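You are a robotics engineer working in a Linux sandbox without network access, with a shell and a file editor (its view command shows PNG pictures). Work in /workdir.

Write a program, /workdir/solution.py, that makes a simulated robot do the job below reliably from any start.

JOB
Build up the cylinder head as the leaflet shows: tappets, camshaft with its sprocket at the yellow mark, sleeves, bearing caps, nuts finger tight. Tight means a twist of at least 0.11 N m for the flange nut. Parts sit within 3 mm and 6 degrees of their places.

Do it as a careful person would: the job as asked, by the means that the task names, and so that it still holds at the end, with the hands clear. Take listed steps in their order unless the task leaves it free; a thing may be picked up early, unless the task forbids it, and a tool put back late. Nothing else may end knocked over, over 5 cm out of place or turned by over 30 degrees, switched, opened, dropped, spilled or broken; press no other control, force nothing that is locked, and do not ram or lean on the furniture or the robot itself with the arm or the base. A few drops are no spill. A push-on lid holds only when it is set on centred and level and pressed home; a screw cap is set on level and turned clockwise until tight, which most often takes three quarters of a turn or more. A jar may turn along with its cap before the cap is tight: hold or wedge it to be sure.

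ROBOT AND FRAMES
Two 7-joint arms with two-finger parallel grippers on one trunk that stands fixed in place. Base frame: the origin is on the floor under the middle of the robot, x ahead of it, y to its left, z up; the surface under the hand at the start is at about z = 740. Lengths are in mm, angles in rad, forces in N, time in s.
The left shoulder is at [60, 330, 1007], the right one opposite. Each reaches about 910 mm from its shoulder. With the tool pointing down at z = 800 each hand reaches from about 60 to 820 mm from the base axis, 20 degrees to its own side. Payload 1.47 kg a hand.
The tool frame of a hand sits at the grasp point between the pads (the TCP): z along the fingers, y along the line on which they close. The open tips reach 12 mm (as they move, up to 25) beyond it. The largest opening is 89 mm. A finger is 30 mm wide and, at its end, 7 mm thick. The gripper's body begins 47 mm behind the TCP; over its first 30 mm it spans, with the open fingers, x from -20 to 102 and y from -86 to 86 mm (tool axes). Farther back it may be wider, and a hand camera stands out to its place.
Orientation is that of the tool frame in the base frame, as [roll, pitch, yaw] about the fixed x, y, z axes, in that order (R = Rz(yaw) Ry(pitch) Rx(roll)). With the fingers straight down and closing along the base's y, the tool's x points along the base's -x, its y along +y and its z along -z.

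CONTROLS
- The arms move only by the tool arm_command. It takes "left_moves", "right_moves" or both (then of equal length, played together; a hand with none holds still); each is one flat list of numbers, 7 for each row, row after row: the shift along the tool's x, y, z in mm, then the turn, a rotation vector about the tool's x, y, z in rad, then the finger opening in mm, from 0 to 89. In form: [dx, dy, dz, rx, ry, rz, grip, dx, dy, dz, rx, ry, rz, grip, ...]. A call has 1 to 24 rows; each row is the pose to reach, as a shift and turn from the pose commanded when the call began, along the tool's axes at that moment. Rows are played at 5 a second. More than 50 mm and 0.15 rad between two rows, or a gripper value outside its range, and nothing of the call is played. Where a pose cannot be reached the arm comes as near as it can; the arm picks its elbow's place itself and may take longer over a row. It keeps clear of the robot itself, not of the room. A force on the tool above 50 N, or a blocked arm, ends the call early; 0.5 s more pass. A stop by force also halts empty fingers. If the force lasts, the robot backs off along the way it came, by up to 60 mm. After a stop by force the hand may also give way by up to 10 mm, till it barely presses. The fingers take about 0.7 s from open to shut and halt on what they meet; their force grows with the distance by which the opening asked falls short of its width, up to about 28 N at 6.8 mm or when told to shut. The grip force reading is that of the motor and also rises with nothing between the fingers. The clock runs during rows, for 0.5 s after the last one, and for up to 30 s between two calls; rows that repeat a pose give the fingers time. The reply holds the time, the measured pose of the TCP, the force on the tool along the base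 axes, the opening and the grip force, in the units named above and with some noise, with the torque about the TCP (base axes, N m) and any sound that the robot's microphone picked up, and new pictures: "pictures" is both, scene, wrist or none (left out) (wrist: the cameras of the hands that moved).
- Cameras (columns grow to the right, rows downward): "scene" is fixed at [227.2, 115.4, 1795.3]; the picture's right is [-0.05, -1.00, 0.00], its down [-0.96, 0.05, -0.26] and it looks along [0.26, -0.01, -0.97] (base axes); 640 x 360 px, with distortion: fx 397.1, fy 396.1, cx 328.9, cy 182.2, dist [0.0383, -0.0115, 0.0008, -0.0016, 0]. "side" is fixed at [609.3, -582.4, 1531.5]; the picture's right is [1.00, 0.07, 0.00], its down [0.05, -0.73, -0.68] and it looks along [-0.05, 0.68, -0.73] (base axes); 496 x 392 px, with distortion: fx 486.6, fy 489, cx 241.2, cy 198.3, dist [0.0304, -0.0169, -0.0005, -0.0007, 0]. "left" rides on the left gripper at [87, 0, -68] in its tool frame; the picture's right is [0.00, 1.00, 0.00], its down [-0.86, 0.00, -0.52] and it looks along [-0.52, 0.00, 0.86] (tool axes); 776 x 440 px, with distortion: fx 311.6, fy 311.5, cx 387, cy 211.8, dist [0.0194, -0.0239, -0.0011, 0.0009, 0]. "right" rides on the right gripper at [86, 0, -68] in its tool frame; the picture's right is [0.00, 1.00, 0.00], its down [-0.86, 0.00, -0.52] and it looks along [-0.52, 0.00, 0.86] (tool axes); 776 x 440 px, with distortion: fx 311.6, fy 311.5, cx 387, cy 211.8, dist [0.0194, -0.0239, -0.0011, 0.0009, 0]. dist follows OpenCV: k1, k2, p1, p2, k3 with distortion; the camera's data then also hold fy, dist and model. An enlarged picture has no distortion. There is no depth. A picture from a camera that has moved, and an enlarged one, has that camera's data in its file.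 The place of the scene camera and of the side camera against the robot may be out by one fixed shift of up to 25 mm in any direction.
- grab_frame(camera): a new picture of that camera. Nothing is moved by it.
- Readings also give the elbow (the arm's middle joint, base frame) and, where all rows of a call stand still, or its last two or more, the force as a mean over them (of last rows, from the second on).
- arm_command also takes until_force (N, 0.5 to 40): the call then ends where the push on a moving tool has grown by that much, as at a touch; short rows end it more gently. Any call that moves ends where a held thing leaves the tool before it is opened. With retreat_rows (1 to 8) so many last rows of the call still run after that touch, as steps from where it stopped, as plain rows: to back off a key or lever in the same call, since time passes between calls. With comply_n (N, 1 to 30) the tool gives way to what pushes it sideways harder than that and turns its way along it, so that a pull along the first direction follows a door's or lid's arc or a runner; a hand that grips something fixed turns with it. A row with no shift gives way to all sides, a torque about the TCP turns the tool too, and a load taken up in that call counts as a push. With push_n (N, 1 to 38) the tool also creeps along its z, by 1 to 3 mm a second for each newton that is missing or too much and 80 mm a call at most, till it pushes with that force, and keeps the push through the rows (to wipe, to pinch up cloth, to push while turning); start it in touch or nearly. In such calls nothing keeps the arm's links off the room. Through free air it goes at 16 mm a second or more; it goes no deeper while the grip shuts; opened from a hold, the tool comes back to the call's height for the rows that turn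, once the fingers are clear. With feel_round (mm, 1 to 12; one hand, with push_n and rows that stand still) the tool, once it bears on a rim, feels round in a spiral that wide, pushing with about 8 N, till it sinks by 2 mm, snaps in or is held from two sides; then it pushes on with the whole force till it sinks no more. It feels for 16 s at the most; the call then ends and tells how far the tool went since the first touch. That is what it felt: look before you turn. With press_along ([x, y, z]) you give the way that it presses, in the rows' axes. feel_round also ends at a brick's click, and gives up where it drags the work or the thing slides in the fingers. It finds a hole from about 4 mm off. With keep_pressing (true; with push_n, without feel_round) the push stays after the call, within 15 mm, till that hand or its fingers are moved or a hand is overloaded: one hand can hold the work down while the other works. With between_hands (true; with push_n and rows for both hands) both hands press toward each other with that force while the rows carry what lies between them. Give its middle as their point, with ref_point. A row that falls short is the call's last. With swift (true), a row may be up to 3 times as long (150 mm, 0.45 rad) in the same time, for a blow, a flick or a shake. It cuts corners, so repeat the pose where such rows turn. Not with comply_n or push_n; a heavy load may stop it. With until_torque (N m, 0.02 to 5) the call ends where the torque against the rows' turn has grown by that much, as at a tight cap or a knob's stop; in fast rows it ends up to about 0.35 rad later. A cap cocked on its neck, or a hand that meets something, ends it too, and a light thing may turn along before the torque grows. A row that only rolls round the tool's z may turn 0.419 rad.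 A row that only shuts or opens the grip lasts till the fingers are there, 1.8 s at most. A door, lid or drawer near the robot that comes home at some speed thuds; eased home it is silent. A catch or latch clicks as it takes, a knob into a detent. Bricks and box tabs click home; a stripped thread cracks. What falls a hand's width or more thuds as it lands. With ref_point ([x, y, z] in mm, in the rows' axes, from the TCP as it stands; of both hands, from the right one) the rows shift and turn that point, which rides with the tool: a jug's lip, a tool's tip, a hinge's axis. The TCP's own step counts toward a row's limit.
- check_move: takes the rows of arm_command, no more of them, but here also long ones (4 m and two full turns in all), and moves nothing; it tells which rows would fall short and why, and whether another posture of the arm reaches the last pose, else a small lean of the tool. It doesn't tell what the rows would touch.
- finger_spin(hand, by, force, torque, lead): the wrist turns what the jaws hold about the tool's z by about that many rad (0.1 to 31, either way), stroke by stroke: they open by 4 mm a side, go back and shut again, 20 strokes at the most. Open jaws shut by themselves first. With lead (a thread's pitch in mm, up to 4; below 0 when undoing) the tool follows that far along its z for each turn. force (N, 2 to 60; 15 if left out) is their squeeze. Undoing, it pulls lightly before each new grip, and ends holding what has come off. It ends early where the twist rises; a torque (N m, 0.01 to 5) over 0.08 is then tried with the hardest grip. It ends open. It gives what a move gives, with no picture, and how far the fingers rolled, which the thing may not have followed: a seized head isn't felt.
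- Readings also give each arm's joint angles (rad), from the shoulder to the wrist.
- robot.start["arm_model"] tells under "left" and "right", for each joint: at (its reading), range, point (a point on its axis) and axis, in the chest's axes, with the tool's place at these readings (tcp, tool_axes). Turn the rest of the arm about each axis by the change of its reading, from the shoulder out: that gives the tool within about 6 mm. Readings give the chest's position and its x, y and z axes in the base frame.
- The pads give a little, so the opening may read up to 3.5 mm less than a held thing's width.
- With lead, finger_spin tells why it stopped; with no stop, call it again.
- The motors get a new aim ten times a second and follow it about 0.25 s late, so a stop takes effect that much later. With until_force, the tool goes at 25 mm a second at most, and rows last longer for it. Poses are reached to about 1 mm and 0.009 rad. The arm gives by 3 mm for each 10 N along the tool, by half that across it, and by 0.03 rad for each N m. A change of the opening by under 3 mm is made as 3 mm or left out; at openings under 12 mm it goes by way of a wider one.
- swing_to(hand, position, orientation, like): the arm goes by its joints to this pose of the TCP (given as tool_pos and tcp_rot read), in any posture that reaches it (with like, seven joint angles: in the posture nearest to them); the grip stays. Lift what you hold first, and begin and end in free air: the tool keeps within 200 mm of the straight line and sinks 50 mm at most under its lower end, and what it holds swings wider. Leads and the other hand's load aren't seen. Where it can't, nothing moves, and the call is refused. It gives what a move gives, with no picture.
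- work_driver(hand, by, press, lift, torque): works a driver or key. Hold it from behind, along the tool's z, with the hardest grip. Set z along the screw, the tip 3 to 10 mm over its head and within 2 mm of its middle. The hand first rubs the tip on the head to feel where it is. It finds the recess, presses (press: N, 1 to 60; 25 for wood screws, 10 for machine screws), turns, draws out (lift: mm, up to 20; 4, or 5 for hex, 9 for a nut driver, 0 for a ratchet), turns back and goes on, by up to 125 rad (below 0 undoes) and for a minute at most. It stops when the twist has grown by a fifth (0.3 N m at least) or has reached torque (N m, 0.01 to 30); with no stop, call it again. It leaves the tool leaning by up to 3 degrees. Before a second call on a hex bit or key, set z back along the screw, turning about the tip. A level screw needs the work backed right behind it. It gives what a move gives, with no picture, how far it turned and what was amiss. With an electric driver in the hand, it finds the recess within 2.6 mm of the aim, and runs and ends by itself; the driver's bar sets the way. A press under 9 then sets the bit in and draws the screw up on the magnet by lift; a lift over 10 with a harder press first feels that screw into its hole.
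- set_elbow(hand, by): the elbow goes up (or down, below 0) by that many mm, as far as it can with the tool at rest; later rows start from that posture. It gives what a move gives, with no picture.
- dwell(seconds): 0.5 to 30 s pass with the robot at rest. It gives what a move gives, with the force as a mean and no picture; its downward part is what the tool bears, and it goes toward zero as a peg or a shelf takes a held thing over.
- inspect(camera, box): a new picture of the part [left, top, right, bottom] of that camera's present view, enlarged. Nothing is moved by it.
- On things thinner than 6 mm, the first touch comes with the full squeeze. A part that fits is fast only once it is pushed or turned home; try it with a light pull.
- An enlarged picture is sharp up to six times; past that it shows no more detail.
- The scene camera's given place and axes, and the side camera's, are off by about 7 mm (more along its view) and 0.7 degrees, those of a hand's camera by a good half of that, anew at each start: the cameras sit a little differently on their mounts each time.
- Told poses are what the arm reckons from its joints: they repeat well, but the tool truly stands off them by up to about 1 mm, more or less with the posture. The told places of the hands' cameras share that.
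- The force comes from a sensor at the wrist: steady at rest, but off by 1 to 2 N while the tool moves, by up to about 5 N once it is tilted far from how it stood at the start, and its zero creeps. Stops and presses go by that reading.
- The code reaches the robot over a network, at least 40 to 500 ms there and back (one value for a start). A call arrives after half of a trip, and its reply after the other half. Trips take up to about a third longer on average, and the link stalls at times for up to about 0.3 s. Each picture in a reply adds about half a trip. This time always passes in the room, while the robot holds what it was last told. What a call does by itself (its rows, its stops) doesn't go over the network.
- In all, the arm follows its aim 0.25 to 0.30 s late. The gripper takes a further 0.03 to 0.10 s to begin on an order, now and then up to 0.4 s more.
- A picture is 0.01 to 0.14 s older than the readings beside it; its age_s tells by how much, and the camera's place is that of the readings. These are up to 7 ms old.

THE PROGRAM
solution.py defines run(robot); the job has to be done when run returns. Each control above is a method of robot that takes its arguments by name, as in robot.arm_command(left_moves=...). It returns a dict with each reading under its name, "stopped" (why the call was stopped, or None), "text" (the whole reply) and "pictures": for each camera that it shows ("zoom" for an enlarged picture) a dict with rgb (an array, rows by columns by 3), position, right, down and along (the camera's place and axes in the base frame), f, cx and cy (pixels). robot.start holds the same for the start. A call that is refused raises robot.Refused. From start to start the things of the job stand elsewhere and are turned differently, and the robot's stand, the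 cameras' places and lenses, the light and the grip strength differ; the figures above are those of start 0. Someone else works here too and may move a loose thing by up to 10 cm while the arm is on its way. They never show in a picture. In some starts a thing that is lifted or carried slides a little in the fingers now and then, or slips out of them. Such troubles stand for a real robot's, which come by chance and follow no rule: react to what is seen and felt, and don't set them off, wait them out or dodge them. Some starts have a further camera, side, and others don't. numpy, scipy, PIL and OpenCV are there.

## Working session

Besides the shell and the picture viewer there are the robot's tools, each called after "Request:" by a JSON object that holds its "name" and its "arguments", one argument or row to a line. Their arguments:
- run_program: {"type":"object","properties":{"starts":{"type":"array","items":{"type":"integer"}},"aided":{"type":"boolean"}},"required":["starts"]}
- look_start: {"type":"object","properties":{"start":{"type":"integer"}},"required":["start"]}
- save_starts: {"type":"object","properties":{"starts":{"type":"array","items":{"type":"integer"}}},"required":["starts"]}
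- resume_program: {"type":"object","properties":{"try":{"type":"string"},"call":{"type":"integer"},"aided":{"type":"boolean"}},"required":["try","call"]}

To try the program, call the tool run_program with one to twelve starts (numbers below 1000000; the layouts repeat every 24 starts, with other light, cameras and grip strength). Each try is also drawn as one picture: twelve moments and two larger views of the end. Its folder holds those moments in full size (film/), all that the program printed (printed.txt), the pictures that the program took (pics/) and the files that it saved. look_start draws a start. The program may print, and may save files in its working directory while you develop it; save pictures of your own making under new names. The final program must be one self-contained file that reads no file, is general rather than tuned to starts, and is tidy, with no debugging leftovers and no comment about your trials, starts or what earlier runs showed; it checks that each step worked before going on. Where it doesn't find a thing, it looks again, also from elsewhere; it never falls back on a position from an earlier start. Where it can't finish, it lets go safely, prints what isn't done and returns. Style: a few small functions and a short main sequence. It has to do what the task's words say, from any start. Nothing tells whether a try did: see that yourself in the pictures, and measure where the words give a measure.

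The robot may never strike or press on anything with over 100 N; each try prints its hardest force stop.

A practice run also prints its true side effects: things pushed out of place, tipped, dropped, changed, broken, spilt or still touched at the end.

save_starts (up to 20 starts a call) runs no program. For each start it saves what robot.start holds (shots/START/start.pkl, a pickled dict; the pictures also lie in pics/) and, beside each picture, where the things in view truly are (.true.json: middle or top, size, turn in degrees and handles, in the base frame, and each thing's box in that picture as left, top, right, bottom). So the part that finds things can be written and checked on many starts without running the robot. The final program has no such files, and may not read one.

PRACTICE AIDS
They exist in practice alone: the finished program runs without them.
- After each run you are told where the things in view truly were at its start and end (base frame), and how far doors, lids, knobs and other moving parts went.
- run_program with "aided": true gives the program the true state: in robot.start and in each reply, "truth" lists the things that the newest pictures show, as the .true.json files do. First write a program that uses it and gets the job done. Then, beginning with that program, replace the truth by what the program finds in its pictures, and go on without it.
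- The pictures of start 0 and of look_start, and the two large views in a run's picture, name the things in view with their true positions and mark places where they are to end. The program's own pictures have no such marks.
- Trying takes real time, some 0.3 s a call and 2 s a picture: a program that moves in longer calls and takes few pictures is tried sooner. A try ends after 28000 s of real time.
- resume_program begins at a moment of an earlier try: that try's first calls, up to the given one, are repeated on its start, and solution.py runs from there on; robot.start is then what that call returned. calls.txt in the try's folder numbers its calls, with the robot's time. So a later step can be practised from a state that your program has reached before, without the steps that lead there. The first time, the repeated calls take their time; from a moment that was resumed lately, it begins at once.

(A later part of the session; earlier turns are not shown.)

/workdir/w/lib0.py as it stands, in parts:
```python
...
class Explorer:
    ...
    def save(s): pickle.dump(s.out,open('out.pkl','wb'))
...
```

Request:
{"name": "run_program", "arguments": {
  "starts": [48,49,50,51,52,53,55,58,59,60,67,71],
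  "aided": false
}}

```text
start 48: the program ran to its end; ended at 1556 s after 686 calls; force stops 0; side effects: none; picture: runs/045_start48/film.png
truly, at the start (base frame, mm): small tappet middle [468.0, 260.0, 754.0], turned 34.0 degrees; large tappet middle [439.0, 50.0, 754.0], turned 5.0 degrees; large tappet middle [467.0, -10.0, 754.0], turned -71.0 degrees; small tappet middle [419.0, 204.0, 754.0], turned -128.0 degrees; small tappet middle [472.0, 105.0, 754.0], turned -176.0 degrees; large tappet middle [500.0, -145.0, 754.0], turned -95.0 degrees; camshaft middle [544.0, 51.0, 774.0], turned -87.0 degrees; dowel sleeve middle [457.0, 325.0, 748.0], turned -48.0 degrees; bearing cap middle [615.0, 351.0, 750.0], turned -121.0 degrees; dowel sleeve middle [555.0, 277.0, 748.0], turned 46.0 degrees; bearing cap middle [747.0, 364.0, 750.0], turned 74.0 degrees; flange nut middle [615.0, -173.0, 746.0], turned 3.0 degrees; flange nut middle [611.0, -133.0, 746.0], turned -50.0 degrees; flange nut middle [670.0, -209.0, 746.0], turned -29.0 degrees; flange nut middle [590.0, -211.0, 746.0], turned 65.0 degrees; camshaft rest middle [542.0, 67.0, 757.0], turned -87.0 degrees
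truly, at the end (base frame, mm): small tappet middle [680.0, 9.0, 815.0], turned 77.0 degrees; large tappet middle [675.0, 170.0, 815.0], turned -45.0 degrees; large tappet middle [676.0, 108.0, 815.0], turned -119.0 degrees; small tappet middle [674.0, 209.0, 815.0], turned -177.0 degrees; small tappet middle [678.0, 71.0, 815.0], turned 47.0 degrees; large tappet middle [680.0, -29.0, 815.0], turned -166.0 degrees; camshaft middle [678.0, 73.0, 850.0], turned -88.0 degrees; dowel sleeve middle [653.0, 39.0, 853.0], turned 35.0 degrees; bearing cap middle [676.0, 140.0, 860.0], turned -89.0 degrees; dowel sleeve middle [650.0, 139.0, 853.0], turned 52.0 degrees; bearing cap middle [679.0, 40.0, 861.0], turned -89.0 degrees; flange nut middle [705.0, 40.0, 877.0], turned -29.0 degrees; flange nut middle [702.0, 140.0, 877.0], turned -27.0 degrees; flange nut middle [670.0, -209.0, 746.0], turned -29.0 degrees; flange nut middle [650.0, 139.0, 884.0], turned -78.0 degrees; plug boot middle [452.0, -327.0, 749.0], turned -178.0 degrees
Stopped: the nut is not home. Not done: nut, nut

start 49: the program ran to its end; ended at 1752 s after 811 calls; force stops 0; side effects: none; picture: runs/045_start49/film.png
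truly, at the start (base frame, mm): small tappet middle [458.0, 168.0, 754.0], turned -21.0 degrees; large tappet middle [477.0, -54.0, 754.0], turned -102.0 degrees; large tappet middle [510.0, -229.0, 754.0], turned -111.0 degrees; small tappet middle [475.0, 92.0, 754.0], turned -133.0 degrees; small tappet middle [475.0, 16.0, 754.0], turned -159.0 degrees; large tappet middle [451.0, -239.0, 754.0], turned -104.0 degrees; camshaft middle [546.0, -7.0, 774.0], turned -89.0 degrees; dowel sleeve middle [555.0, 260.0, 748.0], turned -161.0 degrees; bearing cap middle [614.0, 304.0, 750.0], turned 85.0 degrees; dowel sleeve middle [515.0, 221.0, 748.0], turned -95.0 degrees; bearing cap middle [636.0, 236.0, 750.0], turned 73.0 degrees; flange nut middle [624.0, -197.0, 746.0], turned -157.0 degrees; flange nut middle [745.0, -246.0, 746.0], turned 91.0 degrees; flange nut middle [636.0, -315.0, 746.0], turned -16.0 degrees; flange nut middle [776.0, -197.0, 746.0], turned 158.0 degrees; camshaft rest middle [545.0, 9.0, 757.0], turned -89.0 degrees
truly, at the end (base frame, mm): small tappet middle [677.0, 115.0, 815.0], turned -79.0 degrees; large tappet middle [681.0, 15.0, 815.0], turned 156.0 degrees; large tappet middle [687.0, -123.0, 815.0], turned -45.0 degrees; small tappet middle [686.0, -85.0, 815.0], turned -42.0 degrees; small tappet middle [683.0, -23.0, 815.0], turned 85.0 degrees; large tappet middle [679.0, 77.0, 815.0], turned -140.0 degrees; camshaft middle [683.0, -20.0, 850.0], turned -88.0 degrees; dowel sleeve middle [654.0, 45.0, 853.0], turned -172.0 degrees; bearing cap middle [685.0, -54.0, 860.0], turned -88.0 degrees; dowel sleeve middle [659.0, -55.0, 853.0], turned -89.0 degrees; bearing cap middle [680.0, 46.0, 860.0], turned -88.0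 degrees; flange nut middle [706.0, 47.0, 877.0], turned -96.0 degrees; flange nut middle [710.0, -53.0, 877.0], turned 76.0 degrees; flange nut middle [654.0, 45.0, 877.0], turned 144.0 degrees; flange nut middle [658.0, -55.0, 877.0], turned 113.0 degrees; plug boot middle [462.0, -424.0, 749.0], turned -178.0 degrees

start 50: the program ran to its end; ended at 1737 s after 803 calls; force stops 0; side effects: none; picture: runs/045_start50/film.png
truly, at the start (base frame, mm): small tappet middle [441.0, 132.0, 754.0], turned -34.0 degrees; large tappet middle [443.0, -82.0, 754.0], turned -90.0 degrees; large tappet middle [464.0, -171.0, 754.0], turned -111.0 degrees; small tappet middle [501.0, 126.0, 754.0], turned -94.0 degrees; small tappet middle [460.0, 74.0, 754.0], turned 4.0 degrees; large tappet middle [471.0, -258.0, 754.0], turned -14.0 degrees; camshaft middle [554.0, -64.0, 774.0], turned -99.0 degrees; dowel sleeve middle [465.0, 218.0, 748.0], turned -65.0 degrees; bearing cap middle [591.0, 226.0, 750.0], turned -54.0 degrees; dowel sleeve middle [539.0, 160.0, 748.0], turned -108.0 degrees; bearing cap middle [718.0, 198.0, 750.0], turned -169.0 degrees; flange nut middle [564.0, -255.0, 746.0], turned -68.0 degrees; flange nut middle [726.0, -283.0, 746.0], turned -132.0 degrees; flange nut middle [620.0, -390.0, 746.0], turned -173.0 degrees; flange nut middle [634.0, -331.0, 746.0], turned -79.0 degrees; camshaft rest middle [556.0, -48.0, 757.0], turned -99.0 degrees
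truly, at the end (base frame, mm): small tappet middle [695.0, 60.0, 815.0], turned 1.0 degrees; large tappet middle [690.0, -40.0, 815.0], turned 59.0 degrees; large tappet middle [693.0, 22.0, 815.0], turned 168.0 degrees; small tappet middle [688.0, -78.0, 815.0], turned -58.0 degrees; small tappet middle [686.0, -140.0, 815.0], turned 43.0 degrees; large tappet middle [684.0, -178.0, 815.0], turned 42.0 degrees; camshaft middle [688.0, -75.0, 850.0], turned -93.0 degrees; dowel sleeve middle [661.0, -107.0, 853.0], turned -84.0 degrees; bearing cap middle [687.0, -109.0, 860.0], turned -93.0 degrees; dowel sleeve middle [665.0, -8.0, 853.0], turned -153.0 degrees; bearing cap middle [692.0, -9.0, 860.0], turned -94.0 degrees; flange nut middle [665.0, -8.0, 877.0], turned 79.0 degrees; flange nut middle [717.0, -10.0, 877.0], turned -161.0 degrees; flange nut middle [661.0, -108.0, 877.0], turned -51.0 degrees; flange nut middle [713.0, -110.0, 877.0], turned -105.0 degrees; plug boot middle [434.0, -458.0, 749.0], turned 177.0 degrees

start 51: the program ran to its end; ended at 1932 s after 808 calls; force stops 0; side effects: none; picture: runs/045_start51/film.png
truly, at the start (base frame, mm): small tappet middle [418.0, 199.0, 754.0], turned 176.0 degrees; large tappet middle [383.0, -56.0, 754.0], turned -93.0 degrees; large tappet middle [395.0, -120.0, 754.0], turned -94.0 degrees; small tappet middle [420.0, 142.0, 754.0], turned -103.0 degrees; small tappet middle [387.0, 28.0, 754.0], turned 73.0 degrees; large tappet middle [370.0, -208.0, 754.0], turned -116.0 degrees; camshaft middle [488.0, -43.0, 774.0], turned -97.0 degrees; dowel sleeve middle [443.0, 272.0, 748.0], turned -118.0 degrees; bearing cap middle [746.0, 221.0, 750.0], turned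 162.0 degrees; dowel sleeve middle [477.0, 238.0, 748.0], turned -124.0 degrees; bearing cap middle [593.0, 222.0, 750.0], turned -87.0 degrees; flange nut middle [572.0, -223.0, 746.0], turned -64.0 degrees; flange nut middle [705.0, -224.0, 746.0], turned 36.0 degrees; flange nut middle [612.0, -304.0, 746.0], turned 17.0 degrees; flange nut middle [476.0, -307.0, 746.0], turned -168.0 degrees; camshaft rest middle [490.0, -27.0, 757.0], turned -97.0 degrees
truly, at the end (base frame, mm): small tappet middle [624.0, 101.0, 815.0], turned -114.0 degrees; large tappet middle [623.0, 63.0, 815.0], turned -135.0 degrees; large tappet middle [620.0, 1.0, 815.0], turned -104.0 degrees; small tappet middle [619.0, -37.0, 815.0], turned -67.0 degrees; small tappet middle [616.0, -99.0, 815.0], turned 113.0 degrees; large tappet middle [615.0, -137.0, 815.0], turned -60.0 degrees; camshaft middle [619.0, -35.0, 850.0], turned -92.0 degrees; dowel sleeve middle [591.0, -67.0, 853.0], turned 152.0 degrees; bearing cap middle [617.0, -68.0, 860.0], turned -92.0 degrees; dowel sleeve middle [595.0, 32.0, 853.0], turned -171.0 degrees; bearing cap middle [621.0, 31.0, 860.0], turned -92.0 degrees; flange nut middle [596.0, 33.0, 877.0], turned 79.0 degrees; flange nut middle [647.0, 31.0, 877.0], turned 18.0 degrees; flange nut middle [643.0, -69.0, 877.0], turned 86.0 degrees; flange nut middle [591.0, -67.0, 877.0], turned -114.0 degrees; plug boot middle [365.0, -418.0, 749.0], turned 178.0 degrees

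start 52: the program ran to its end; ended at 1832 s after 830 calls; force stops 0; side effects: none; picture: runs/045_start52/film.png
truly, at the start (base frame, mm): small tappet middle [458.0, 161.0, 754.0], turned 2.0 degrees; large tappet middle [465.0, -25.0, 754.0], turned 150.0 degrees; large tappet middle [539.0, -205.0, 754.0], turned -76.0 degrees; small tappet middle [423.0, 81.0, 754.0], turned 74.0 degrees; small tappet middle [482.0, 93.0, 754.0], turned -16.0 degrees; large tappet middle [464.0, -154.0, 754.0], turned 51.0 degrees; camshaft middle [576.0, -9.0, 774.0], turned -84.0 degrees; dowel sleeve middle [491.0, 279.0, 748.0], turned 35.0 degrees; bearing cap middle [752.0, 256.0, 750.0], turned -13.0 degrees; dowel sleeve middle [526.0, 227.0, 748.0], turned -1.0 degrees; bearing cap middle [660.0, 268.0, 750.0], turned 156.0 degrees; flange nut middle [614.0, -209.0, 746.0], turned 131.0 degrees; flange nut middle [824.0, -245.0, 746.0], turned -152.0 degrees; flange nut middle [546.0, -300.0, 746.0], turned 147.0 degrees; flange nut middle [759.0, -314.0, 746.0], turned -105.0 degrees; camshaft rest middle [574.0, 7.0, 757.0], turned -84.0 degrees
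truly, at the end (base frame, mm): small tappet middle [707.0, -80.0, 815.0], turned 17.0 degrees; large tappet middle [709.0, -117.0, 815.0], turned -97.0 degrees; large tappet middle [704.0, 21.0, 815.0], turned -100.0 degrees; small tappet middle [705.0, -17.0, 815.0], turned 138.0 degrees; small tappet middle [701.0, 121.0, 815.0], turned -31.0 degrees; large tappet middle [702.0, 83.0, 815.0], turned 3.0 degrees; camshaft middle [705.0, -15.0, 850.0], turned -88.0 degrees; dowel sleeve middle [681.0, -49.0, 853.0], turned -17.0 degrees; bearing cap middle [707.0, -48.0, 860.0], turned -89.0 degrees; dowel sleeve middle [677.0, 51.0, 853.0], turned -12.0 degrees; bearing cap middle [703.0, 52.0, 860.0], turned -88.0 degrees; flange nut middle [729.0, 53.0, 877.0], turned 155.0 degrees; flange nut middle [732.0, -47.0, 877.0], turned -106.0 degrees; flange nut middle [677.0, 51.0, 877.0], turned 82.0 degrees; flange nut middle [680.0, -49.0, 877.0], turned -50.0 degrees; plug boot middle [481.0, -416.0, 749.0], turned -178.0 degrees

start 53: the program ran to its end; ended at 1989 s after 887 calls; force stops 0; side effects: none; picture: runs/045_start53/film.png
truly, at the start (base frame, mm): small tappet middle [617.0, 214.0, 754.0], turned 116.0 degrees; large tappet middle [469.0, -71.0, 754.0], turned -30.0 degrees; large tappet middle [452.0, -162.0, 754.0], turned -70.0 degrees; small tappet middle [478.0, 161.0, 754.0], turned -101.0 degrees; small tappet middle [478.0, 0.0, 754.0], turned 61.0 degrees; large tappet middle [471.0, -252.0, 754.0], turned -144.0 degrees; camshaft middle [571.0, -59.0, 774.0], turned -91.0 degrees; dowel sleeve middle [564.0, 234.0, 748.0], turned 80.0 degrees; bearing cap middle [704.0, 223.0, 750.0], turned -128.0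 degrees; dowel sleeve middle [462.0, 100.0, 748.0], turned -120.0 degrees; bearing cap middle [739.0, 160.0, 750.0], turned -82.0 degrees; flange nut middle [642.0, -276.0, 746.0], turned -129.0 degrees; flange nut middle [718.0, -242.0, 746.0], turned -154.0 degrees; flange nut middle [584.0, -252.0, 746.0], turned -43.0 degrees; flange nut middle [670.0, -323.0, 746.0], turned -42.0 degrees; camshaft rest middle [570.0, -43.0, 757.0], turned -91.0 degrees
truly, at the end (base frame, mm): small tappet middle [698.0, 83.0, 815.0], turned 1.0 degrees; large tappet middle [696.0, -17.0, 815.0], turned 112.0 degrees; large tappet middle [697.0, 45.0, 815.0], turned -124.0 degrees; small tappet middle [695.0, -55.0, 815.0], turned -36.0 degrees; small tappet middle [693.0, -117.0, 815.0], turned 124.0 degrees; large tappet middle [692.0, -155.0, 815.0], turned -84.0 degrees; camshaft middle [695.0, -52.0, 850.0], turned -91.0 degrees; dowel sleeve middle [668.0, -85.0, 853.0], turned 29.0 degrees; bearing cap middle [696.0, 14.0, 860.0], turned -92.0 degrees; dowel sleeve middle [671.0, 15.0, 853.0], turned 148.0 degrees; bearing cap middle [694.0, -85.0, 860.0], turned -91.0 degrees; flange nut middle [671.0, 15.0, 877.0], turned -40.0 degrees; flange nut middle [723.0, 13.0, 877.0], turned 147.0 degrees; flange nut middle [720.0, -87.0, 877.0], turned 77.0 degrees; flange nut middle [668.0, -85.0, 877.0], turned 10.0 degrees; plug boot middle [448.0, -440.0, 749.0], turned 179.0 degrees

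start 55: the program ran to its end; ended at 1804 s after 826 calls; force stops 0; side effects: none; picture: runs/045_start55/film.png
truly, at the start (base frame, mm): small tappet middle [503.0, 33.0, 754.0], turned -78.0 degrees; large tappet middle [390.0, -132.0, 754.0], turned -67.0 degrees; large tappet middle [408.0, -206.0, 754.0], turned -105.0 degrees; small tappet middle [473.0, 139.0, 754.0], turned 63.0 degrees; small tappet middle [395.0, -39.0, 754.0], turned -83.0 degrees; large tappet middle [497.0, -388.0, 754.0], turned 72.0 degrees; camshaft middle [496.0, -163.0, 774.0], turned -92.0 degrees; dowel sleeve middle [580.0, 210.0, 748.0], turned -132.0 degrees; bearing cap middle [659.0, 211.0, 750.0], turned -49.0 degrees; dowel sleeve middle [396.0, 15.0, 748.0], turned 164.0 degrees; bearing cap middle [705.0, 108.0, 750.0], turned -91.0 degrees; flange nut middle [585.0, -371.0, 746.0], turned -160.0 degrees; flange nut middle [621.0, -305.0, 746.0], turned 22.0 degrees; flange nut middle [583.0, -485.0, 746.0], turned 162.0 degrees; flange nut middle [637.0, -387.0, 746.0], turned 10.0 degrees; camshaft rest middle [496.0, -147.0, 757.0], turned -92.0 degrees
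truly, at the end (base frame, mm): small tappet middle [642.0, -106.0, 815.0], turned -38.0 degrees; large tappet middle [641.0, -68.0, 815.0], turned 10.0 degrees; large tappet middle [641.0, -6.0, 815.0], turned -134.0 degrees; small tappet middle [643.0, -167.0, 815.0], turned 99.0 degrees; small tappet middle [640.0, 32.0, 815.0], turned -111.0 degrees; large tappet middle [643.0, -206.0, 815.0], turned 152.0 degrees; camshaft middle [642.0, -103.0, 850.0], turned -89.0 degrees; dowel sleeve middle [616.0, -137.0, 853.0], turned 128.0 degrees; bearing cap middle [641.0, -37.0, 860.0], turned -90.0 degrees; dowel sleeve middle [615.0, -37.0, 854.0], turned 111.0 degrees; bearing cap middle [642.0, -136.0, 860.0], turned -90.0 degrees; flange nut middle [668.0, -136.0, 877.0], turned -123.0 degrees; flange nut middle [667.0, -36.0, 877.0], turned 24.0 degrees; flange nut middle [616.0, -137.0, 877.0], turned 132.0 degrees; flange nut middle [615.0, -37.0, 877.0], turned -47.0 degrees; plug boot middle [409.0, -499.0, 749.0], turned -179.0 degrees

start 58: the program ran to its end; ended at 1780 s after 779 calls; force stops 0; side effects: none; picture: runs/045_start58/film.png
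truly, at the start (base frame, mm): small tappet middle [439.0, 256.0, 754.0], turned 9.0 degrees; large tappet middle [419.0, -14.0, 754.0], turned -94.0 degrees; large tappet middle [395.0, -74.0, 754.0], turned 12.0 degrees; small tappet middle [550.0, 195.0, 754.0], turned -70.0 degrees; small tappet middle [441.0, 136.0, 754.0], turned 105.0 degrees; large tappet middle [490.0, -268.0, 754.0], turned -87.0 degrees; camshaft middle [517.0, -42.0, 774.0], turned -90.0 degrees; dowel sleeve middle [493.0, 300.0, 748.0], turned -50.0 degrees; bearing cap middle [580.0, 273.0, 750.0], turned 80.0 degrees; dowel sleeve middle [427.0, 178.0, 748.0], turned -136.0 degrees; bearing cap middle [765.0, 229.0, 750.0], turned -129.0 degrees; flange nut middle [585.0, -244.0, 746.0], turned -130.0 degrees; flange nut middle [699.0, -262.0, 746.0], turned 178.0 degrees; flange nut middle [617.0, -321.0, 746.0], turned 73.0 degrees; flange nut middle [780.0, -306.0, 746.0], turned -163.0 degrees; camshaft rest middle [517.0, -26.0, 757.0], turned -90.0 degrees
truly, at the end (base frame, mm): small tappet middle [674.0, 116.0, 815.0], turned -64.0 degrees; large tappet middle [670.0, 16.0, 815.0], turned 23.0 degrees; large tappet middle [673.0, 78.0, 815.0], turned -30.0 degrees; small tappet middle [665.0, -84.0, 815.0], turned -12.0 degrees; small tappet middle [668.0, -22.0, 815.0], turned 99.0 degrees; large tappet middle [663.0, -122.0, 815.0], turned -31.0 degrees; camshaft middle [668.0, -19.0, 850.0], turned -93.0 degrees; dowel sleeve middle [641.0, -52.0, 853.0], turned 12.0 degrees; bearing cap middle [666.0, -53.0, 860.0], turned -93.0 degrees; dowel sleeve middle [645.0, 48.0, 853.0], turned -173.0 degrees; bearing cap middle [671.0, 47.0, 860.0], turned -93.0 degrees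; flange nut middle [697.0, 46.0, 877.0], turned 26.0 degrees; flange nut middle [692.0, -54.0, 877.0], turned -154.0 degrees; flange nut middle [641.0, -52.0, 877.0], turned -71.0 degrees; flange nut middle [645.0, 48.0, 877.0], turned -92.0 degrees; plug boot middle [412.0, -401.0, 749.0], turned 177.0 degrees

start 59: the program ran to its end; ended at 1760 s after 796 calls; force stops 0; side effects: none; picture: runs/045_start59/film.png
truly, at the start (base frame, mm): small tappet middle [490.0, 261.0, 754.0], turned 18.0 degrees; large tappet middle [495.0, 101.0, 754.0], turned -92.0 degrees; large tappet middle [485.0, -144.0, 754.0], turned 19.0 degrees; small tappet middle [462.0, 177.0, 754.0], turned -142.0 degrees; small tappet middle [474.0, 46.0, 754.0], turned -117.0 degrees; large tappet middle [492.0, -236.0, 754.0], turned -35.0 degrees; camshaft middle [562.0, 33.0, 774.0], turned -94.0 degrees; dowel sleeve middle [484.0, 343.0, 748.0], turned -150.0 degrees; bearing cap middle [776.0, 295.0, 750.0], turned -80.0 degrees; dowel sleeve middle [595.0, 270.0, 748.0], turned -118.0 degrees; bearing cap middle [715.0, 247.0, 750.0], turned 78.0 degrees; flange nut middle [476.0, -52.0, 746.0], turned 33.0 degrees; flange nut middle [666.0, -204.0, 746.0], turned 109.0 degrees; flange nut middle [581.0, -249.0, 746.0], turned -40.0 degrees; flange nut middle [619.0, -201.0, 746.0], turned 51.0 degrees; camshaft rest middle [562.0, 49.0, 757.0], turned -94.0 degrees
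truly, at the end (base frame, mm): small tappet middle [688.0, 149.0, 815.0], turned -54.0 degrees; large tappet middle [687.0, 111.0, 815.0], turned -154.0 degrees; large tappet middle [686.0, 49.0, 815.0], turned -46.0 degrees; small tappet middle [684.0, -51.0, 815.0], turned -103.0 degrees; small tappet middle [685.0, 11.0, 815.0], turned -67.0 degrees; large tappet middle [682.0, -89.0, 815.0], turned 114.0 degrees; camshaft middle [685.0, 14.0, 850.0], turned -91.0 degrees; dowel sleeve middle [658.0, -19.0, 853.0], turned 174.0 degrees; bearing cap middle [687.0, 80.0, 860.0], turned -91.0 degrees; dowel sleeve middle [661.0, 80.0, 853.0], turned -109.0 degrees; bearing cap middle [685.0, -20.0, 860.0], turned -93.0 degrees; flange nut middle [713.0, 79.0, 877.0], turned 150.0 degrees; flange nut middle [658.0, -19.0, 877.0], turned 140.0 degrees; flange nut middle [661.0, 81.0, 877.0], turned 89.0 degrees; flange nut middle [710.0, -21.0, 877.0], turned -153.0 degrees; plug boot middle [438.0, -374.0, 749.0], turned 179.0 degrees

start 60: the program ran to its end; ended at 1824 s after 790 calls; force stops 0; side effects: none; picture: runs/045_start60/film.png
truly, at the start (base frame, mm): small tappet middle [550.0, 144.0, 754.0], turned -160.0 degrees; large tappet middle [503.0, -42.0, 754.0], turned -80.0 degrees; large tappet middle [502.0, -116.0, 754.0], turned 156.0 degrees; small tappet middle [636.0, 177.0, 754.0], turned -7.0 degrees; small tappet middle [518.0, 85.0, 754.0], turned 174.0 degrees; large tappet middle [579.0, -294.0, 754.0], turned -103.0 degrees; camshaft middle [615.0, -13.0, 774.0], turned -99.0 degrees; dowel sleeve middle [674.0, 243.0, 748.0], turned 159.0 degrees; bearing cap middle [609.0, 229.0, 750.0], turned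 -84.0 degrees; dowel sleeve middle [705.0, 224.0, 748.0], turned 84.0 degrees; bearing cap middle [818.0, 204.0, 750.0], turned -149.0 degrees; flange nut middle [530.0, -204.0, 746.0], turned -126.0 degrees; flange nut middle [763.0, -247.0, 746.0], turned 127.0 degrees; flange nut middle [605.0, -225.0, 746.0], turned -35.0 degrees; flange nut middle [668.0, -364.0, 746.0], turned -101.0 degrees
truly, at the end (base frame, mm): small tappet middle [738.0, -59.0, 815.0], turned -170.0 degrees; large tappet middle [741.0, -21.0, 815.0], turned -120.0 degrees; large tappet middle [747.0, 41.0, 815.0], turned -151.0 degrees; small tappet middle [750.0, 79.0, 815.0], turned 26.0 degrees; small tappet middle [732.0, -121.0, 815.0], turned 129.0 degrees; large tappet middle [729.0, -158.0, 815.0], turned 33.0 degrees; camshaft middle [738.0, -57.0, 850.0], turned -95.0 degrees; dowel sleeve middle [710.0, -87.0, 853.0], turned 62.0 degrees; bearing cap middle [744.0, 10.0, 860.0], turned -95.0 degrees; dowel sleeve middle [718.0, 12.0, 853.0], turned 10.0 degrees; bearing cap middle [736.0, -90.0, 860.0], turned -95.0 degrees; flange nut middle [718.0, 12.0, 877.0], turned -33.0 degrees; flange nut middle [770.0, 8.0, 877.0], turned -27.0 degrees; flange nut middle [761.0, -92.0, 877.0], turned 66.0 degrees; flange nut middle [709.0, -87.0, 877.0], turned -44.0 degrees; plug boot middle [467.0, -427.0, 749.0], turned 175.0 degrees

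start 67: the program ran to its end; ended at 1791 s after 806 calls; force stops 0; side effects: none; picture: runs/045_start67/film.png
truly, at the start (base frame, mm): small tappet middle [503.0, 54.0, 754.0], turned -9.0 degrees; large tappet middle [414.0, -147.0, 754.0], turned 107.0 degrees; large tappet middle [412.0, -231.0, 754.0], turned -102.0 degrees; small tappet middle [415.0, -4.0, 754.0], turned 120.0 degrees; small tappet middle [430.0, -58.0, 754.0], turned -106.0 degrees; large tappet middle [411.0, -384.0, 754.0], turned -37.0 degrees; camshaft middle [517.0, -136.0, 774.0], turned -95.0 degrees; dowel sleeve middle [439.0, 154.0, 748.0], turned -108.0 degrees; bearing cap middle [680.0, 149.0, 750.0], turned -43.0 degrees; dowel sleeve middle [557.0, 37.0, 748.0], turned -108.0 degrees; bearing cap middle [626.0, 86.0, 750.0], turned -104.0 degrees; flange nut middle [493.0, -338.0, 746.0], turned -120.0 degrees; flange nut middle [676.0, -331.0, 746.0], turned -114.0 degrees; flange nut middle [580.0, -363.0, 746.0], turned -172.0 degrees; flange nut middle [635.0, -347.0, 746.0], turned 141.0 degrees; camshaft rest middle [518.0, -120.0, 757.0], turned -95.0 degrees
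truly, at the end (base frame, mm): small tappet middle [655.0, -145.0, 815.0], turned 5.0 degrees; large tappet middle [658.0, -107.0, 815.0], turned 164.0 degrees; large tappet middle [664.0, -45.0, 815.0], turned -36.0 degrees; small tappet middle [667.0, -7.0, 815.0], turned -129.0 degrees; small tappet middle [650.0, -206.0, 815.0], turned -69.0 degrees; large tappet middle [647.0, -244.0, 815.0], turned 38.0 degrees; camshaft middle [655.0, -142.0, 850.0], turned -95.0 degrees; dowel sleeve middle [627.0, -173.0, 854.0], turned -130.0 degrees; bearing cap middle [653.0, -176.0, 860.0], turned -96.0 degrees; dowel sleeve middle [635.0, -73.0, 853.0], turned -136.0 degrees; bearing cap middle [661.0, -76.0, 860.0], turned -95.0 degrees; flange nut middle [635.0, -74.0, 877.0], turned -44.0 degrees; flange nut middle [687.0, -78.0, 877.0], turned -43.0 degrees; flange nut middle [678.0, -178.0, 877.0], turned -113.0 degrees; flange nut middle [627.0, -173.0, 877.0], turned -114.0 degrees; plug boot middle [385.0, -514.0, 749.0], turned 175.0 degrees

start 71: the program ran to its end; ended at 2018 s after 831 calls; force stops 0; side effects: none; picture: runs/045_start71/film.png
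truly, at the start (base frame, mm): small tappet middle [475.0, 87.0, 754.0], turned 33.0 degrees; large tappet middle [435.0, -140.0, 754.0], turned -94.0 degrees; large tappet middle [430.0, -193.0, 754.0], turned -94.0 degrees; small tappet middle [442.0, 162.0, 754.0], turned 2.0 degrees; small tappet middle [458.0, 6.0, 754.0], turned 81.0 degrees; large tappet middle [446.0, -348.0, 754.0], turned -85.0 degrees; camshaft middle [532.0, -109.0, 774.0], turned -90.0 degrees; dowel sleeve middle [575.0, 75.0, 748.0], turned -87.0 degrees; bearing cap middle [631.0, 170.0, 750.0], turned -82.0 degrees; dowel sleeve middle [532.0, 89.0, 748.0], turned -71.0 degrees; bearing cap middle [610.0, 123.0, 750.0], turned -82.0 degrees; flange nut middle [577.0, -293.0, 746.0], turned -178.0 degrees; flange nut middle [656.0, -310.0, 746.0], turned 54.0 degrees; flange nut middle [531.0, -342.0, 746.0], turned 37.0 degrees; flange nut middle [602.0, -399.0, 746.0], turned 126.0 degrees; camshaft rest middle [531.0, -93.0, 757.0], turned -90.0 degrees
truly, at the end (base frame, mm): small tappet middle [672.0, -173.0, 815.0], turned 74.0 degrees; large tappet middle [671.0, -73.0, 815.0], turned -55.0 degrees; large tappet middle [671.0, -11.0, 815.0], turned -126.0 degrees; small tappet middle [671.0, 27.0, 815.0], turned 85.0 degrees; small tappet middle [671.0, -112.0, 815.0], turned 134.0 degrees; large tappet middle [672.0, -211.0, 815.0], turned -13.0 degrees; camshaft middle [671.0, -109.0, 850.0], turned -90.0 degrees; dowel sleeve middle [645.0, -42.0, 853.0], turned -101.0 degrees; bearing cap middle [671.0, -142.0, 860.0], turned -90.0 degrees; dowel sleeve middle [646.0, -142.0, 853.0], turned -106.0 degrees; bearing cap middle [671.0, -42.0, 860.0], turned -91.0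 degrees; flange nut middle [697.0, -42.0, 877.0], turned 134.0 degrees; flange nut middle [645.0, -42.0, 877.0], turned 21.0 degrees; flange nut middle [646.0, -142.0, 877.0], turned 72.0 degrees; flange nut middle [698.0, -142.0, 877.0], turned -108.0 degrees; plug boot middle [436.0, -504.0, 749.0], turned -180.0 degrees
```

```bash
cd /workdir && ls runs/045_start48 runs/045_start48/pics | tail -20 && tail -45 runs/045_start48/calls.txt | cut -c1-330
```

```text
611_right.json
611_right.png
612_zoom.json
612_zoom.png
620_zoom.json
620_zoom.png
621_zoom.json
621_zoom.png
708_zoom.json
708_zoom.png
714_left.json
714_left.png
715_zoom.json
715_zoom.png
724_zoom.json
724_zoom.png
725_zoom.json
725_zoom.png
742_zoom.json
742_zoom.png
642 1478.8 s arm_command
643 1479.7 s arm_command
644 1480.8 s arm_command
645 1481.7 s arm_command
646 1482.7 s arm_command
647 1483.8 s arm_command
648 1485.5 s arm_command
649 1485.7 s inspect
650 1491.4 s arm_command
651 1492.9 s swing_to
652 1497.4 s arm_command
653 1498.7 s arm_command
654 1503.8 s arm_command
655 1504.0 s grab_frame
656 1504.3 s inspect
657 1505.9 s arm_command
658 1506.9 s arm_command
659 1509.6 s arm_command
660 1510.7 s arm_command
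661 1512.1 s arm_command
662 1517.8 s arm_command
663 1520.3 s arm_command
664 1520.5 s inspect
665 1520.8 s inspect
666 1522.0 s arm_command
667 1523.1 s arm_command
668 1524.8 s arm_command
669 1527.2 s arm_command
670 1528.7 s arm_command
671 1529.9 s arm_command
672 1534.0 s arm_command
673 1536.3 s arm_command
674 1540.3 s arm_command
675 1541.3 s arm_command
676 1542.2 s arm_command
677 1543.2 s arm_command
678 1544.1 s arm_command
679 1545.0 s arm_command
680 1546.2 s arm_command
681 1547.9 s arm_command
682 1548.1 s inspect
683 1549.5 s arm_command
684 1552.8 s arm_command
685 1554.5 s swing_to
686 1555.6 s arm_command
```

View /workdir/runs/045_start48/film.png

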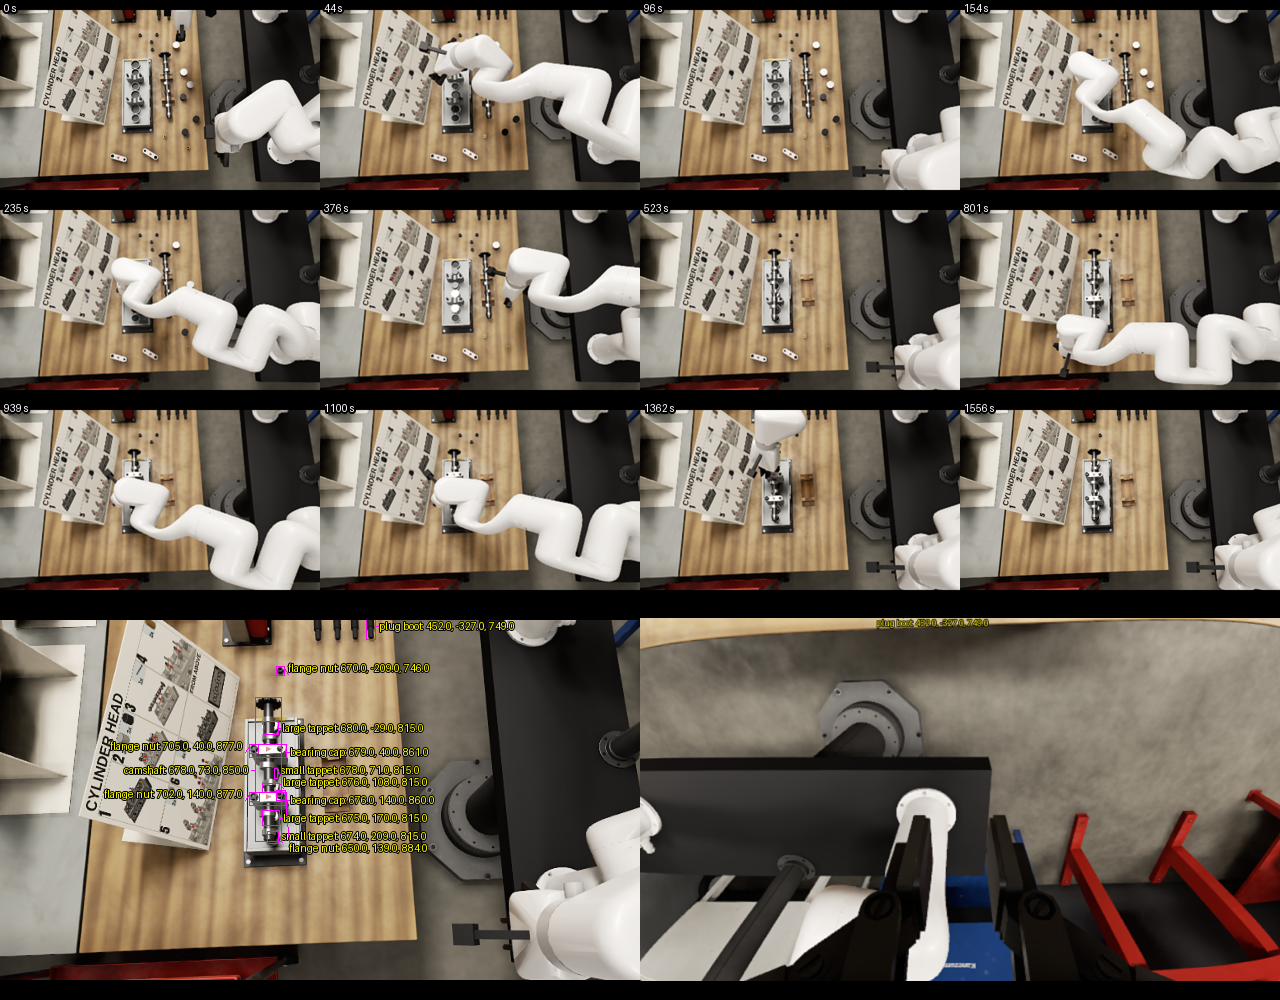

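```bash
cd /workdir && python3 -c "
from PIL import Image
ims=[Image.open(f'runs/045_start48/pics/{n}_zoom.png') for n in (715,724,725,742)]
print([i.size for i in ims])
W=max(i.size[0] for i in ims);H=max(i.size[1] for i in ims)
o=Image.new('RGB',(2*W,2*H))
for k,i in enumerate(ims): o.paste(i,((k%2)*W,(k//2)*H))
o.save('/tmp/n48.png')"; cat src/zdebug.txt; cat dbuild.py; cat w/x_nut.py
```

```text
[(776, 443), (776, 443), (776, 443), (776, 443)]

# ======== debug hooks ========
import pickle,time,sys,base64,traceback,os
np.set_printoptions(precision=2,suppress=True,linewidth=190)
LOG=open('log.txt','w');T0=time.time();CALLS=[0];NPIC=[0];ROBOT=[None]
def log(*a):print(f'[{CALLS[0]}]',*a,file=LOG,flush=True)
DEBUG=log
def tw(p):return to_twist(p)*[1,1,1,57.3,57.3,57.3]
class Counting:
    def __init__(s,r):s.r=r;s.start=r.start;s.Refused=r.Refused
    def __getattr__(s,n):
        f=getattr(s.r,n)
        def g(**k):
            r=f(**k);CALLS[0]+=1;s.last=r;return r
        return g
_vi=View.__init__
def vi(self,picture,correction,fingers=()):
    _vi(self,picture,correction);self.fingers=list(fingers);self.picture=picture;self.correction=correction
View.__init__=vi
_refine=refine
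SHOW={'see_held','see_head','see_seated','see_loose'}
def overlay(view,shape,pose,blockers,name):
    im=view.picture['rgb'][:,:,::-1].copy()
    for u in view.project(shape.visible(pose,view.eye,view.fingers+list(blockers))[0]):
        if abs(u).max()<2000:cv2.circle(im,(int(u[0]*16),int(u[1]*16)),14,(0,255,0),-1,cv2.LINE_AA,4)
    cv2.putText(im,name,(5,15),0,.5,(0,0,255),1);cv2.imwrite(name+'.jpg',im)
def refine(view,shape,guess,slack,span=1.5,blockers=(),axes=None):
    pose,score=_refine(view,shape,guess,slack,span,blockers,axes)
    f=sys._getframe(1);names=[f.f_code.co_name,f.f_back.f_code.co_name]
    who=next((n for n in names if n in SHOW),None)
    if who:
        a=guess if axes is None else axes
        log('  fit',who,shape.name,'d',tw(inv(a)@pose@inv(guess)@a),'score %.2f'%score)
        name='v%04d_%s'%(CALLS[0],who)
        if who=='see_held' or score>getattr(view,'best',-1):
            view.best=score;overlay(view,shape,pose,blockers,name)
            pickle.dump(dict(pic={k:v for k,v in view.picture.items() if k!='rgb'},corr=view.correction,fingers=[(s.pose,s.half,s.radius) for s in view.fingers],
              blockers=[(s.pose,s.half,s.radius) for s in blockers],shape=shape.name,guess=getattr(view,'guess0',guess),pose=pose,axes=axes,png=cv2.imencode('.png',view.picture['rgb'])[1]),open(name+'.pkl','wb'))
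        view.guess0=getattr(view,'guess0',guess)
    return pose,score
_play=Hand.play
def play(self,poses,grips=None,**o):
    r=_play(self,poses,grips,**o);who=sys._getframe(1).f_code.co_name
    if r or who not in('move','turn','grip_anew','set_grip'):log('  play',who,self.side[0],len(poses),'err',(self.pose-poses[-1])[:3,3],'z %.1f'%self.pose[2,3],'F',self.reading('wrist_force'),'T',self.reading('torque'),'gap',self.gap,(self.reply['stopped'] or '')[:75], 'SOUND '+self.reply['text'][self.reply['text'].find('sound'):][:80].replace('\n',' ') if 'sound' in self.reply['text'] else '')
    return r
Hand.play=play
def wrap(name,before=None,after=None):
    f=globals()[name]
    def g(*a,**k):
        if before:before(*a,**k)
        try:r=f(*a,**k)
        except Trouble as e:
            if not getattr(e,'told',0):log('TROUBLE in',name,e);print('TROUBLE',CALLS[0],name,e);e.told=1
            raise
        if after:after(r,*a,**k)
        return r
    globals()[name]=g
def angles_of(pose):return np.array([np.arctan2(-pose[2, 1], -pose[2, 2]), np.arcsin(-pose[2, 0]), heading(pose)])
def ang(p):return np.degrees(angles_of(p)).round()
wrap('pick',lambda c,p:log('PICK',p.part.shape.name,p.hand.side,'at',p.start[:2,3],ang(p.start@p.grasp.pose),'->',(inv(c.head)@p.goal)[:2,3].round(),ang(p.goal@p.grasp.pose),'drop',p.drop,'comfort %.0f %.0f'%(p.hand.comfort(p.start@p.grasp.pose),p.hand.comfort(p.goal@p.grasp.pose)),'t %.0f'%(time.time()-T0)))
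wrap('insert',None,lambda r,c,p,*a:log('INSERTED joints',p.hand.reading('joint angles')))
wrap('press_home')
def truth(name):return [(t.get('centre'),t.get('tilt')) for t in getattr(ROBOT[0],'last',{}).get('truth',[]) if t['name'].endswith(name)]
wrap('set_down',lambda c,p:log('SETDOWN',p.goal[:3,3],'hand',p.hand.pose[:3,3],p.hand.gap,truth(p.part.shape.name)),lambda r,c,p:log('AFTER',truth(p.part.shape.name)))
wrap('choose')
wrap('see_seated',None,lambda r,*a:log('SEATED',np.round(r,2)))
wrap('calibrate',None,lambda r,h,g:log('CAL',h.side,h.head[:3,3],np.degrees(heading(h.head)).round(2),tw(h.correction)))
wrap('fit_head',None,lambda r,h,g,p:log('  fit_head',h.side,r[1][:3,3],np.degrees(heading(r[1])).round(2),round(r[2],2)))
wrap('take_stock',None,lambda r,h,c,*a:log('STOCK',[(p.shape.name[:3]+('' if p.upright else '~%.0f'%p.pose[2,2]),*p.middle[:2].astype(int).tolist()) for p in c.loose]))
SH={s.name:s for s in(SMALL_TAPPET,LARGE_TAPPET,SLEEVE,CAP,NUT,CAMSHAFT)}
def pack(v):return dict(pic={k:x for k,x in v.picture.items() if k!='rgb'},corr=v.correction,fingers=[(s.pose,s.half,s.radius) for s in v.fingers],png=cv2.imencode('.jpg',v.picture['rgb'],[1,97])[1])
def unpack(d):return View(dict(d['pic'],rgb=cv2.imdecode(d['png'],1)),d['corr'],[Solid(*s) for s in d['fingers']])
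def state(cell):return dict(call=CALLS[0],head=cell.head,found=[(p.shape.name,p.pose) for p in cell.found],loose=[(p.shape.name,p.pose) for p in cell.loose],mounted=[(p.shape.name,p.pose) for p in cell.mounted],rest=[(s.pose,s.half,s.radius) for s in cell.rest],
      at_work=cell.hands.index(cell.at_work),hands=[dict(head=h.head,correction=h.correction,mount=h.mount,grip=h.grip,lens={k:v for k,v in h.lens.picture.items() if k!='rgb'}) for h in cell.hands])
def checkpoint(cell):
    pickle.dump(dict(state(cell),views={k:pack(v) for k,v in cell.views.items()}),open('cp%02d.pkl'%len(cell.mounted),'wb'));log('CHECKPOINT',len(cell.mounted),'call',CALLS[0],'t %.0f'%(time.time()-T0))
def before_mount(c,s):
    checkpoint(c)
    if len(c.mounted)>=STOP:raise SystemExit
wrap('mount',before_mount)
SEEN=[]
_look=Hand.look
def look(self,at=None,width=None):
    v=_look(self,at,width);f=sys._getframe(1);who=f.f_code.co_name
    if who in('examine','look_down','identify','see_loose','find_camshaft') and f.f_locals['cell'].at_work:
        SEEN.append(dict(pack(v),who=who,state=state(f.f_locals['cell']),at=at,lookout=f.f_locals.get('lookout'),shape=getattr(f.f_locals.get('shape'),'name',0),truth=ROBOT[0].last.get('truth'),side=self.side,tool=self.pose,gap=self.gap))
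    return v
Hand.look=look
wrap('examine',None,lambda r,c,s,p:log('EXAMINE',s.name,p.round(),'->',None if r[0] is None else (s.middle(r[0]).round(1),r[0][:3,2].round(2)),'%.2f'%r[1],truth(s.name),'t %.0f'%(time.time()-T0)))
wrap('screw_down');wrap('tighten')
_run=run
def restore(robot):
    st=pickle.loads(base64.b64decode(RESUME));CALLS[0]=st['call']
    robot.start=dict(robot.start);robot.start['pictures']={s:dict(h['lens'],rgb=np.zeros((440,776,3),np.uint8)) for s,h in zip(('left','right'),st['hands'])}
    robot.start.setdefault('chest position',[0,0,1006.9])
    if 'left_tool_pos' not in robot.start or 'right_tool_pos' not in robot.start:
        r=robot.dwell(seconds=.5);robot.start.update({k:v for k,v in r.items() if k!='pictures'})
    cell=Cell(robot);cell.head=st['head'];cell.found=[Part(SH[n],p) for n,p in st['found']];cell.views={k:unpack(d) for k,d in st['views'].items()};cell.at_work=cell.hands[st['at_work']]
    cell.loose=[next((q for q in cell.found if np.array_equal(q.pose,p)),Part(SH[n],p)) for n,p in st['loose']];cell.mounted=[Part(SH[n],p) for n,p in st['mounted']];cell.rest=[Solid(*s) for s in st['rest']]
    for h,d in zip(cell.hands,st['hands']):h.head,h.correction,h.mount,h.grip=d['head'],d['correction'],d['mount'],d['grip']
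    return cell

_carry=carry;RNG=np.random.default_rng()
def carry(cell,plan,goal):
    n=len(cell.mounted);h=plan.hand
    if sys._getframe(1).f_code.co_name=='insert' and n in DROPS:
        DROPS.remove(n);goals=[*plan_way(cell,plan,goal),goal];path=[p for a,b in zip((h.aim,*goals),goals) for p in h.line(a,b,20.)]
        k=int(RNG.integers(1,min(22,len(path)-1)));at=apply(inv(cell.head),(path[k]@plan.held)[:3,3]).round();log('TESTDROP row',k,'of',len(path),at);print('TESTDROP',CALLS[0],n,at)
        h.play(path[:k+2],[h.grip]*(k-1)+[min(89,h.gap+8)]*3);h.set_grip(0);raise Trouble('test drop')
    return _carry(cell,plan,goal)
def run(robot):
    robot=ROBOT[0]=Counting(robot)
    try:
        if RESUME:
            cell=restore(robot)
            if 'experiment' in globals():return experiment(cell)
            for seat in SEATS[len(cell.mounted):]:
                mount(cell,seat)
                if seat.shape is CAMSHAFT:survey(cell)
            for h in cell.hands:withdraw(h)
        else:_run(robot)
    except SystemExit:pass
    except Trouble as e:log(traceback.format_exc());print('STOPPED',e)
    finally:pickle.dump(SEEN,open('seen.pkl','wb'))
    print('real %.0f s'%(time.time()-T0))
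#!/usr/bin/env python3
# dbuild.py [stop=N] [resume=run/cpNN.pkl] [extra=file]
import sys,glob,base64,pickle,py_compile
o=dict(a.split('=') for a in sys.argv[1:])
s=''.join(open(f).read() for f in sorted(glob.glob('/workdir/src/[a-z]_*.py')))
r=''
if 'resume' in o:b=open(o['resume'],'rb').read();r=base64.b64encode(b).decode();print('resume at call',pickle.loads(b)['call'])
s+=f"\nDROPS=[{o.get('drops','')}]\nSTOP={o.get('stop',99)}\nRESUME={r!r}\n"+open('/workdir/src/zdebug.txt').read()
if 'extra' in o:s+=open(o['extra']).read()
open('/workdir/solution.py','w').write(s);py_compile.compile('/workdir/solution.py',doraise=True)

def experiment(cell):
    cell.loose=[p for p in cell.loose if norm(p.middle[:2]-[532,-267])>10]
    hand=cell.at_work=min(cell.hands,key=lambda h:-apart(h.pose,h.rest));hand.grip=15.;CALLS[0]=561
    search_for(cell,NUT,[NUT.middle(cell.head@SEATS[13].pose)])
    for seat in SEATS[13:]:mount(cell,seat)
    for h in cell.hands:withdraw(h)
```

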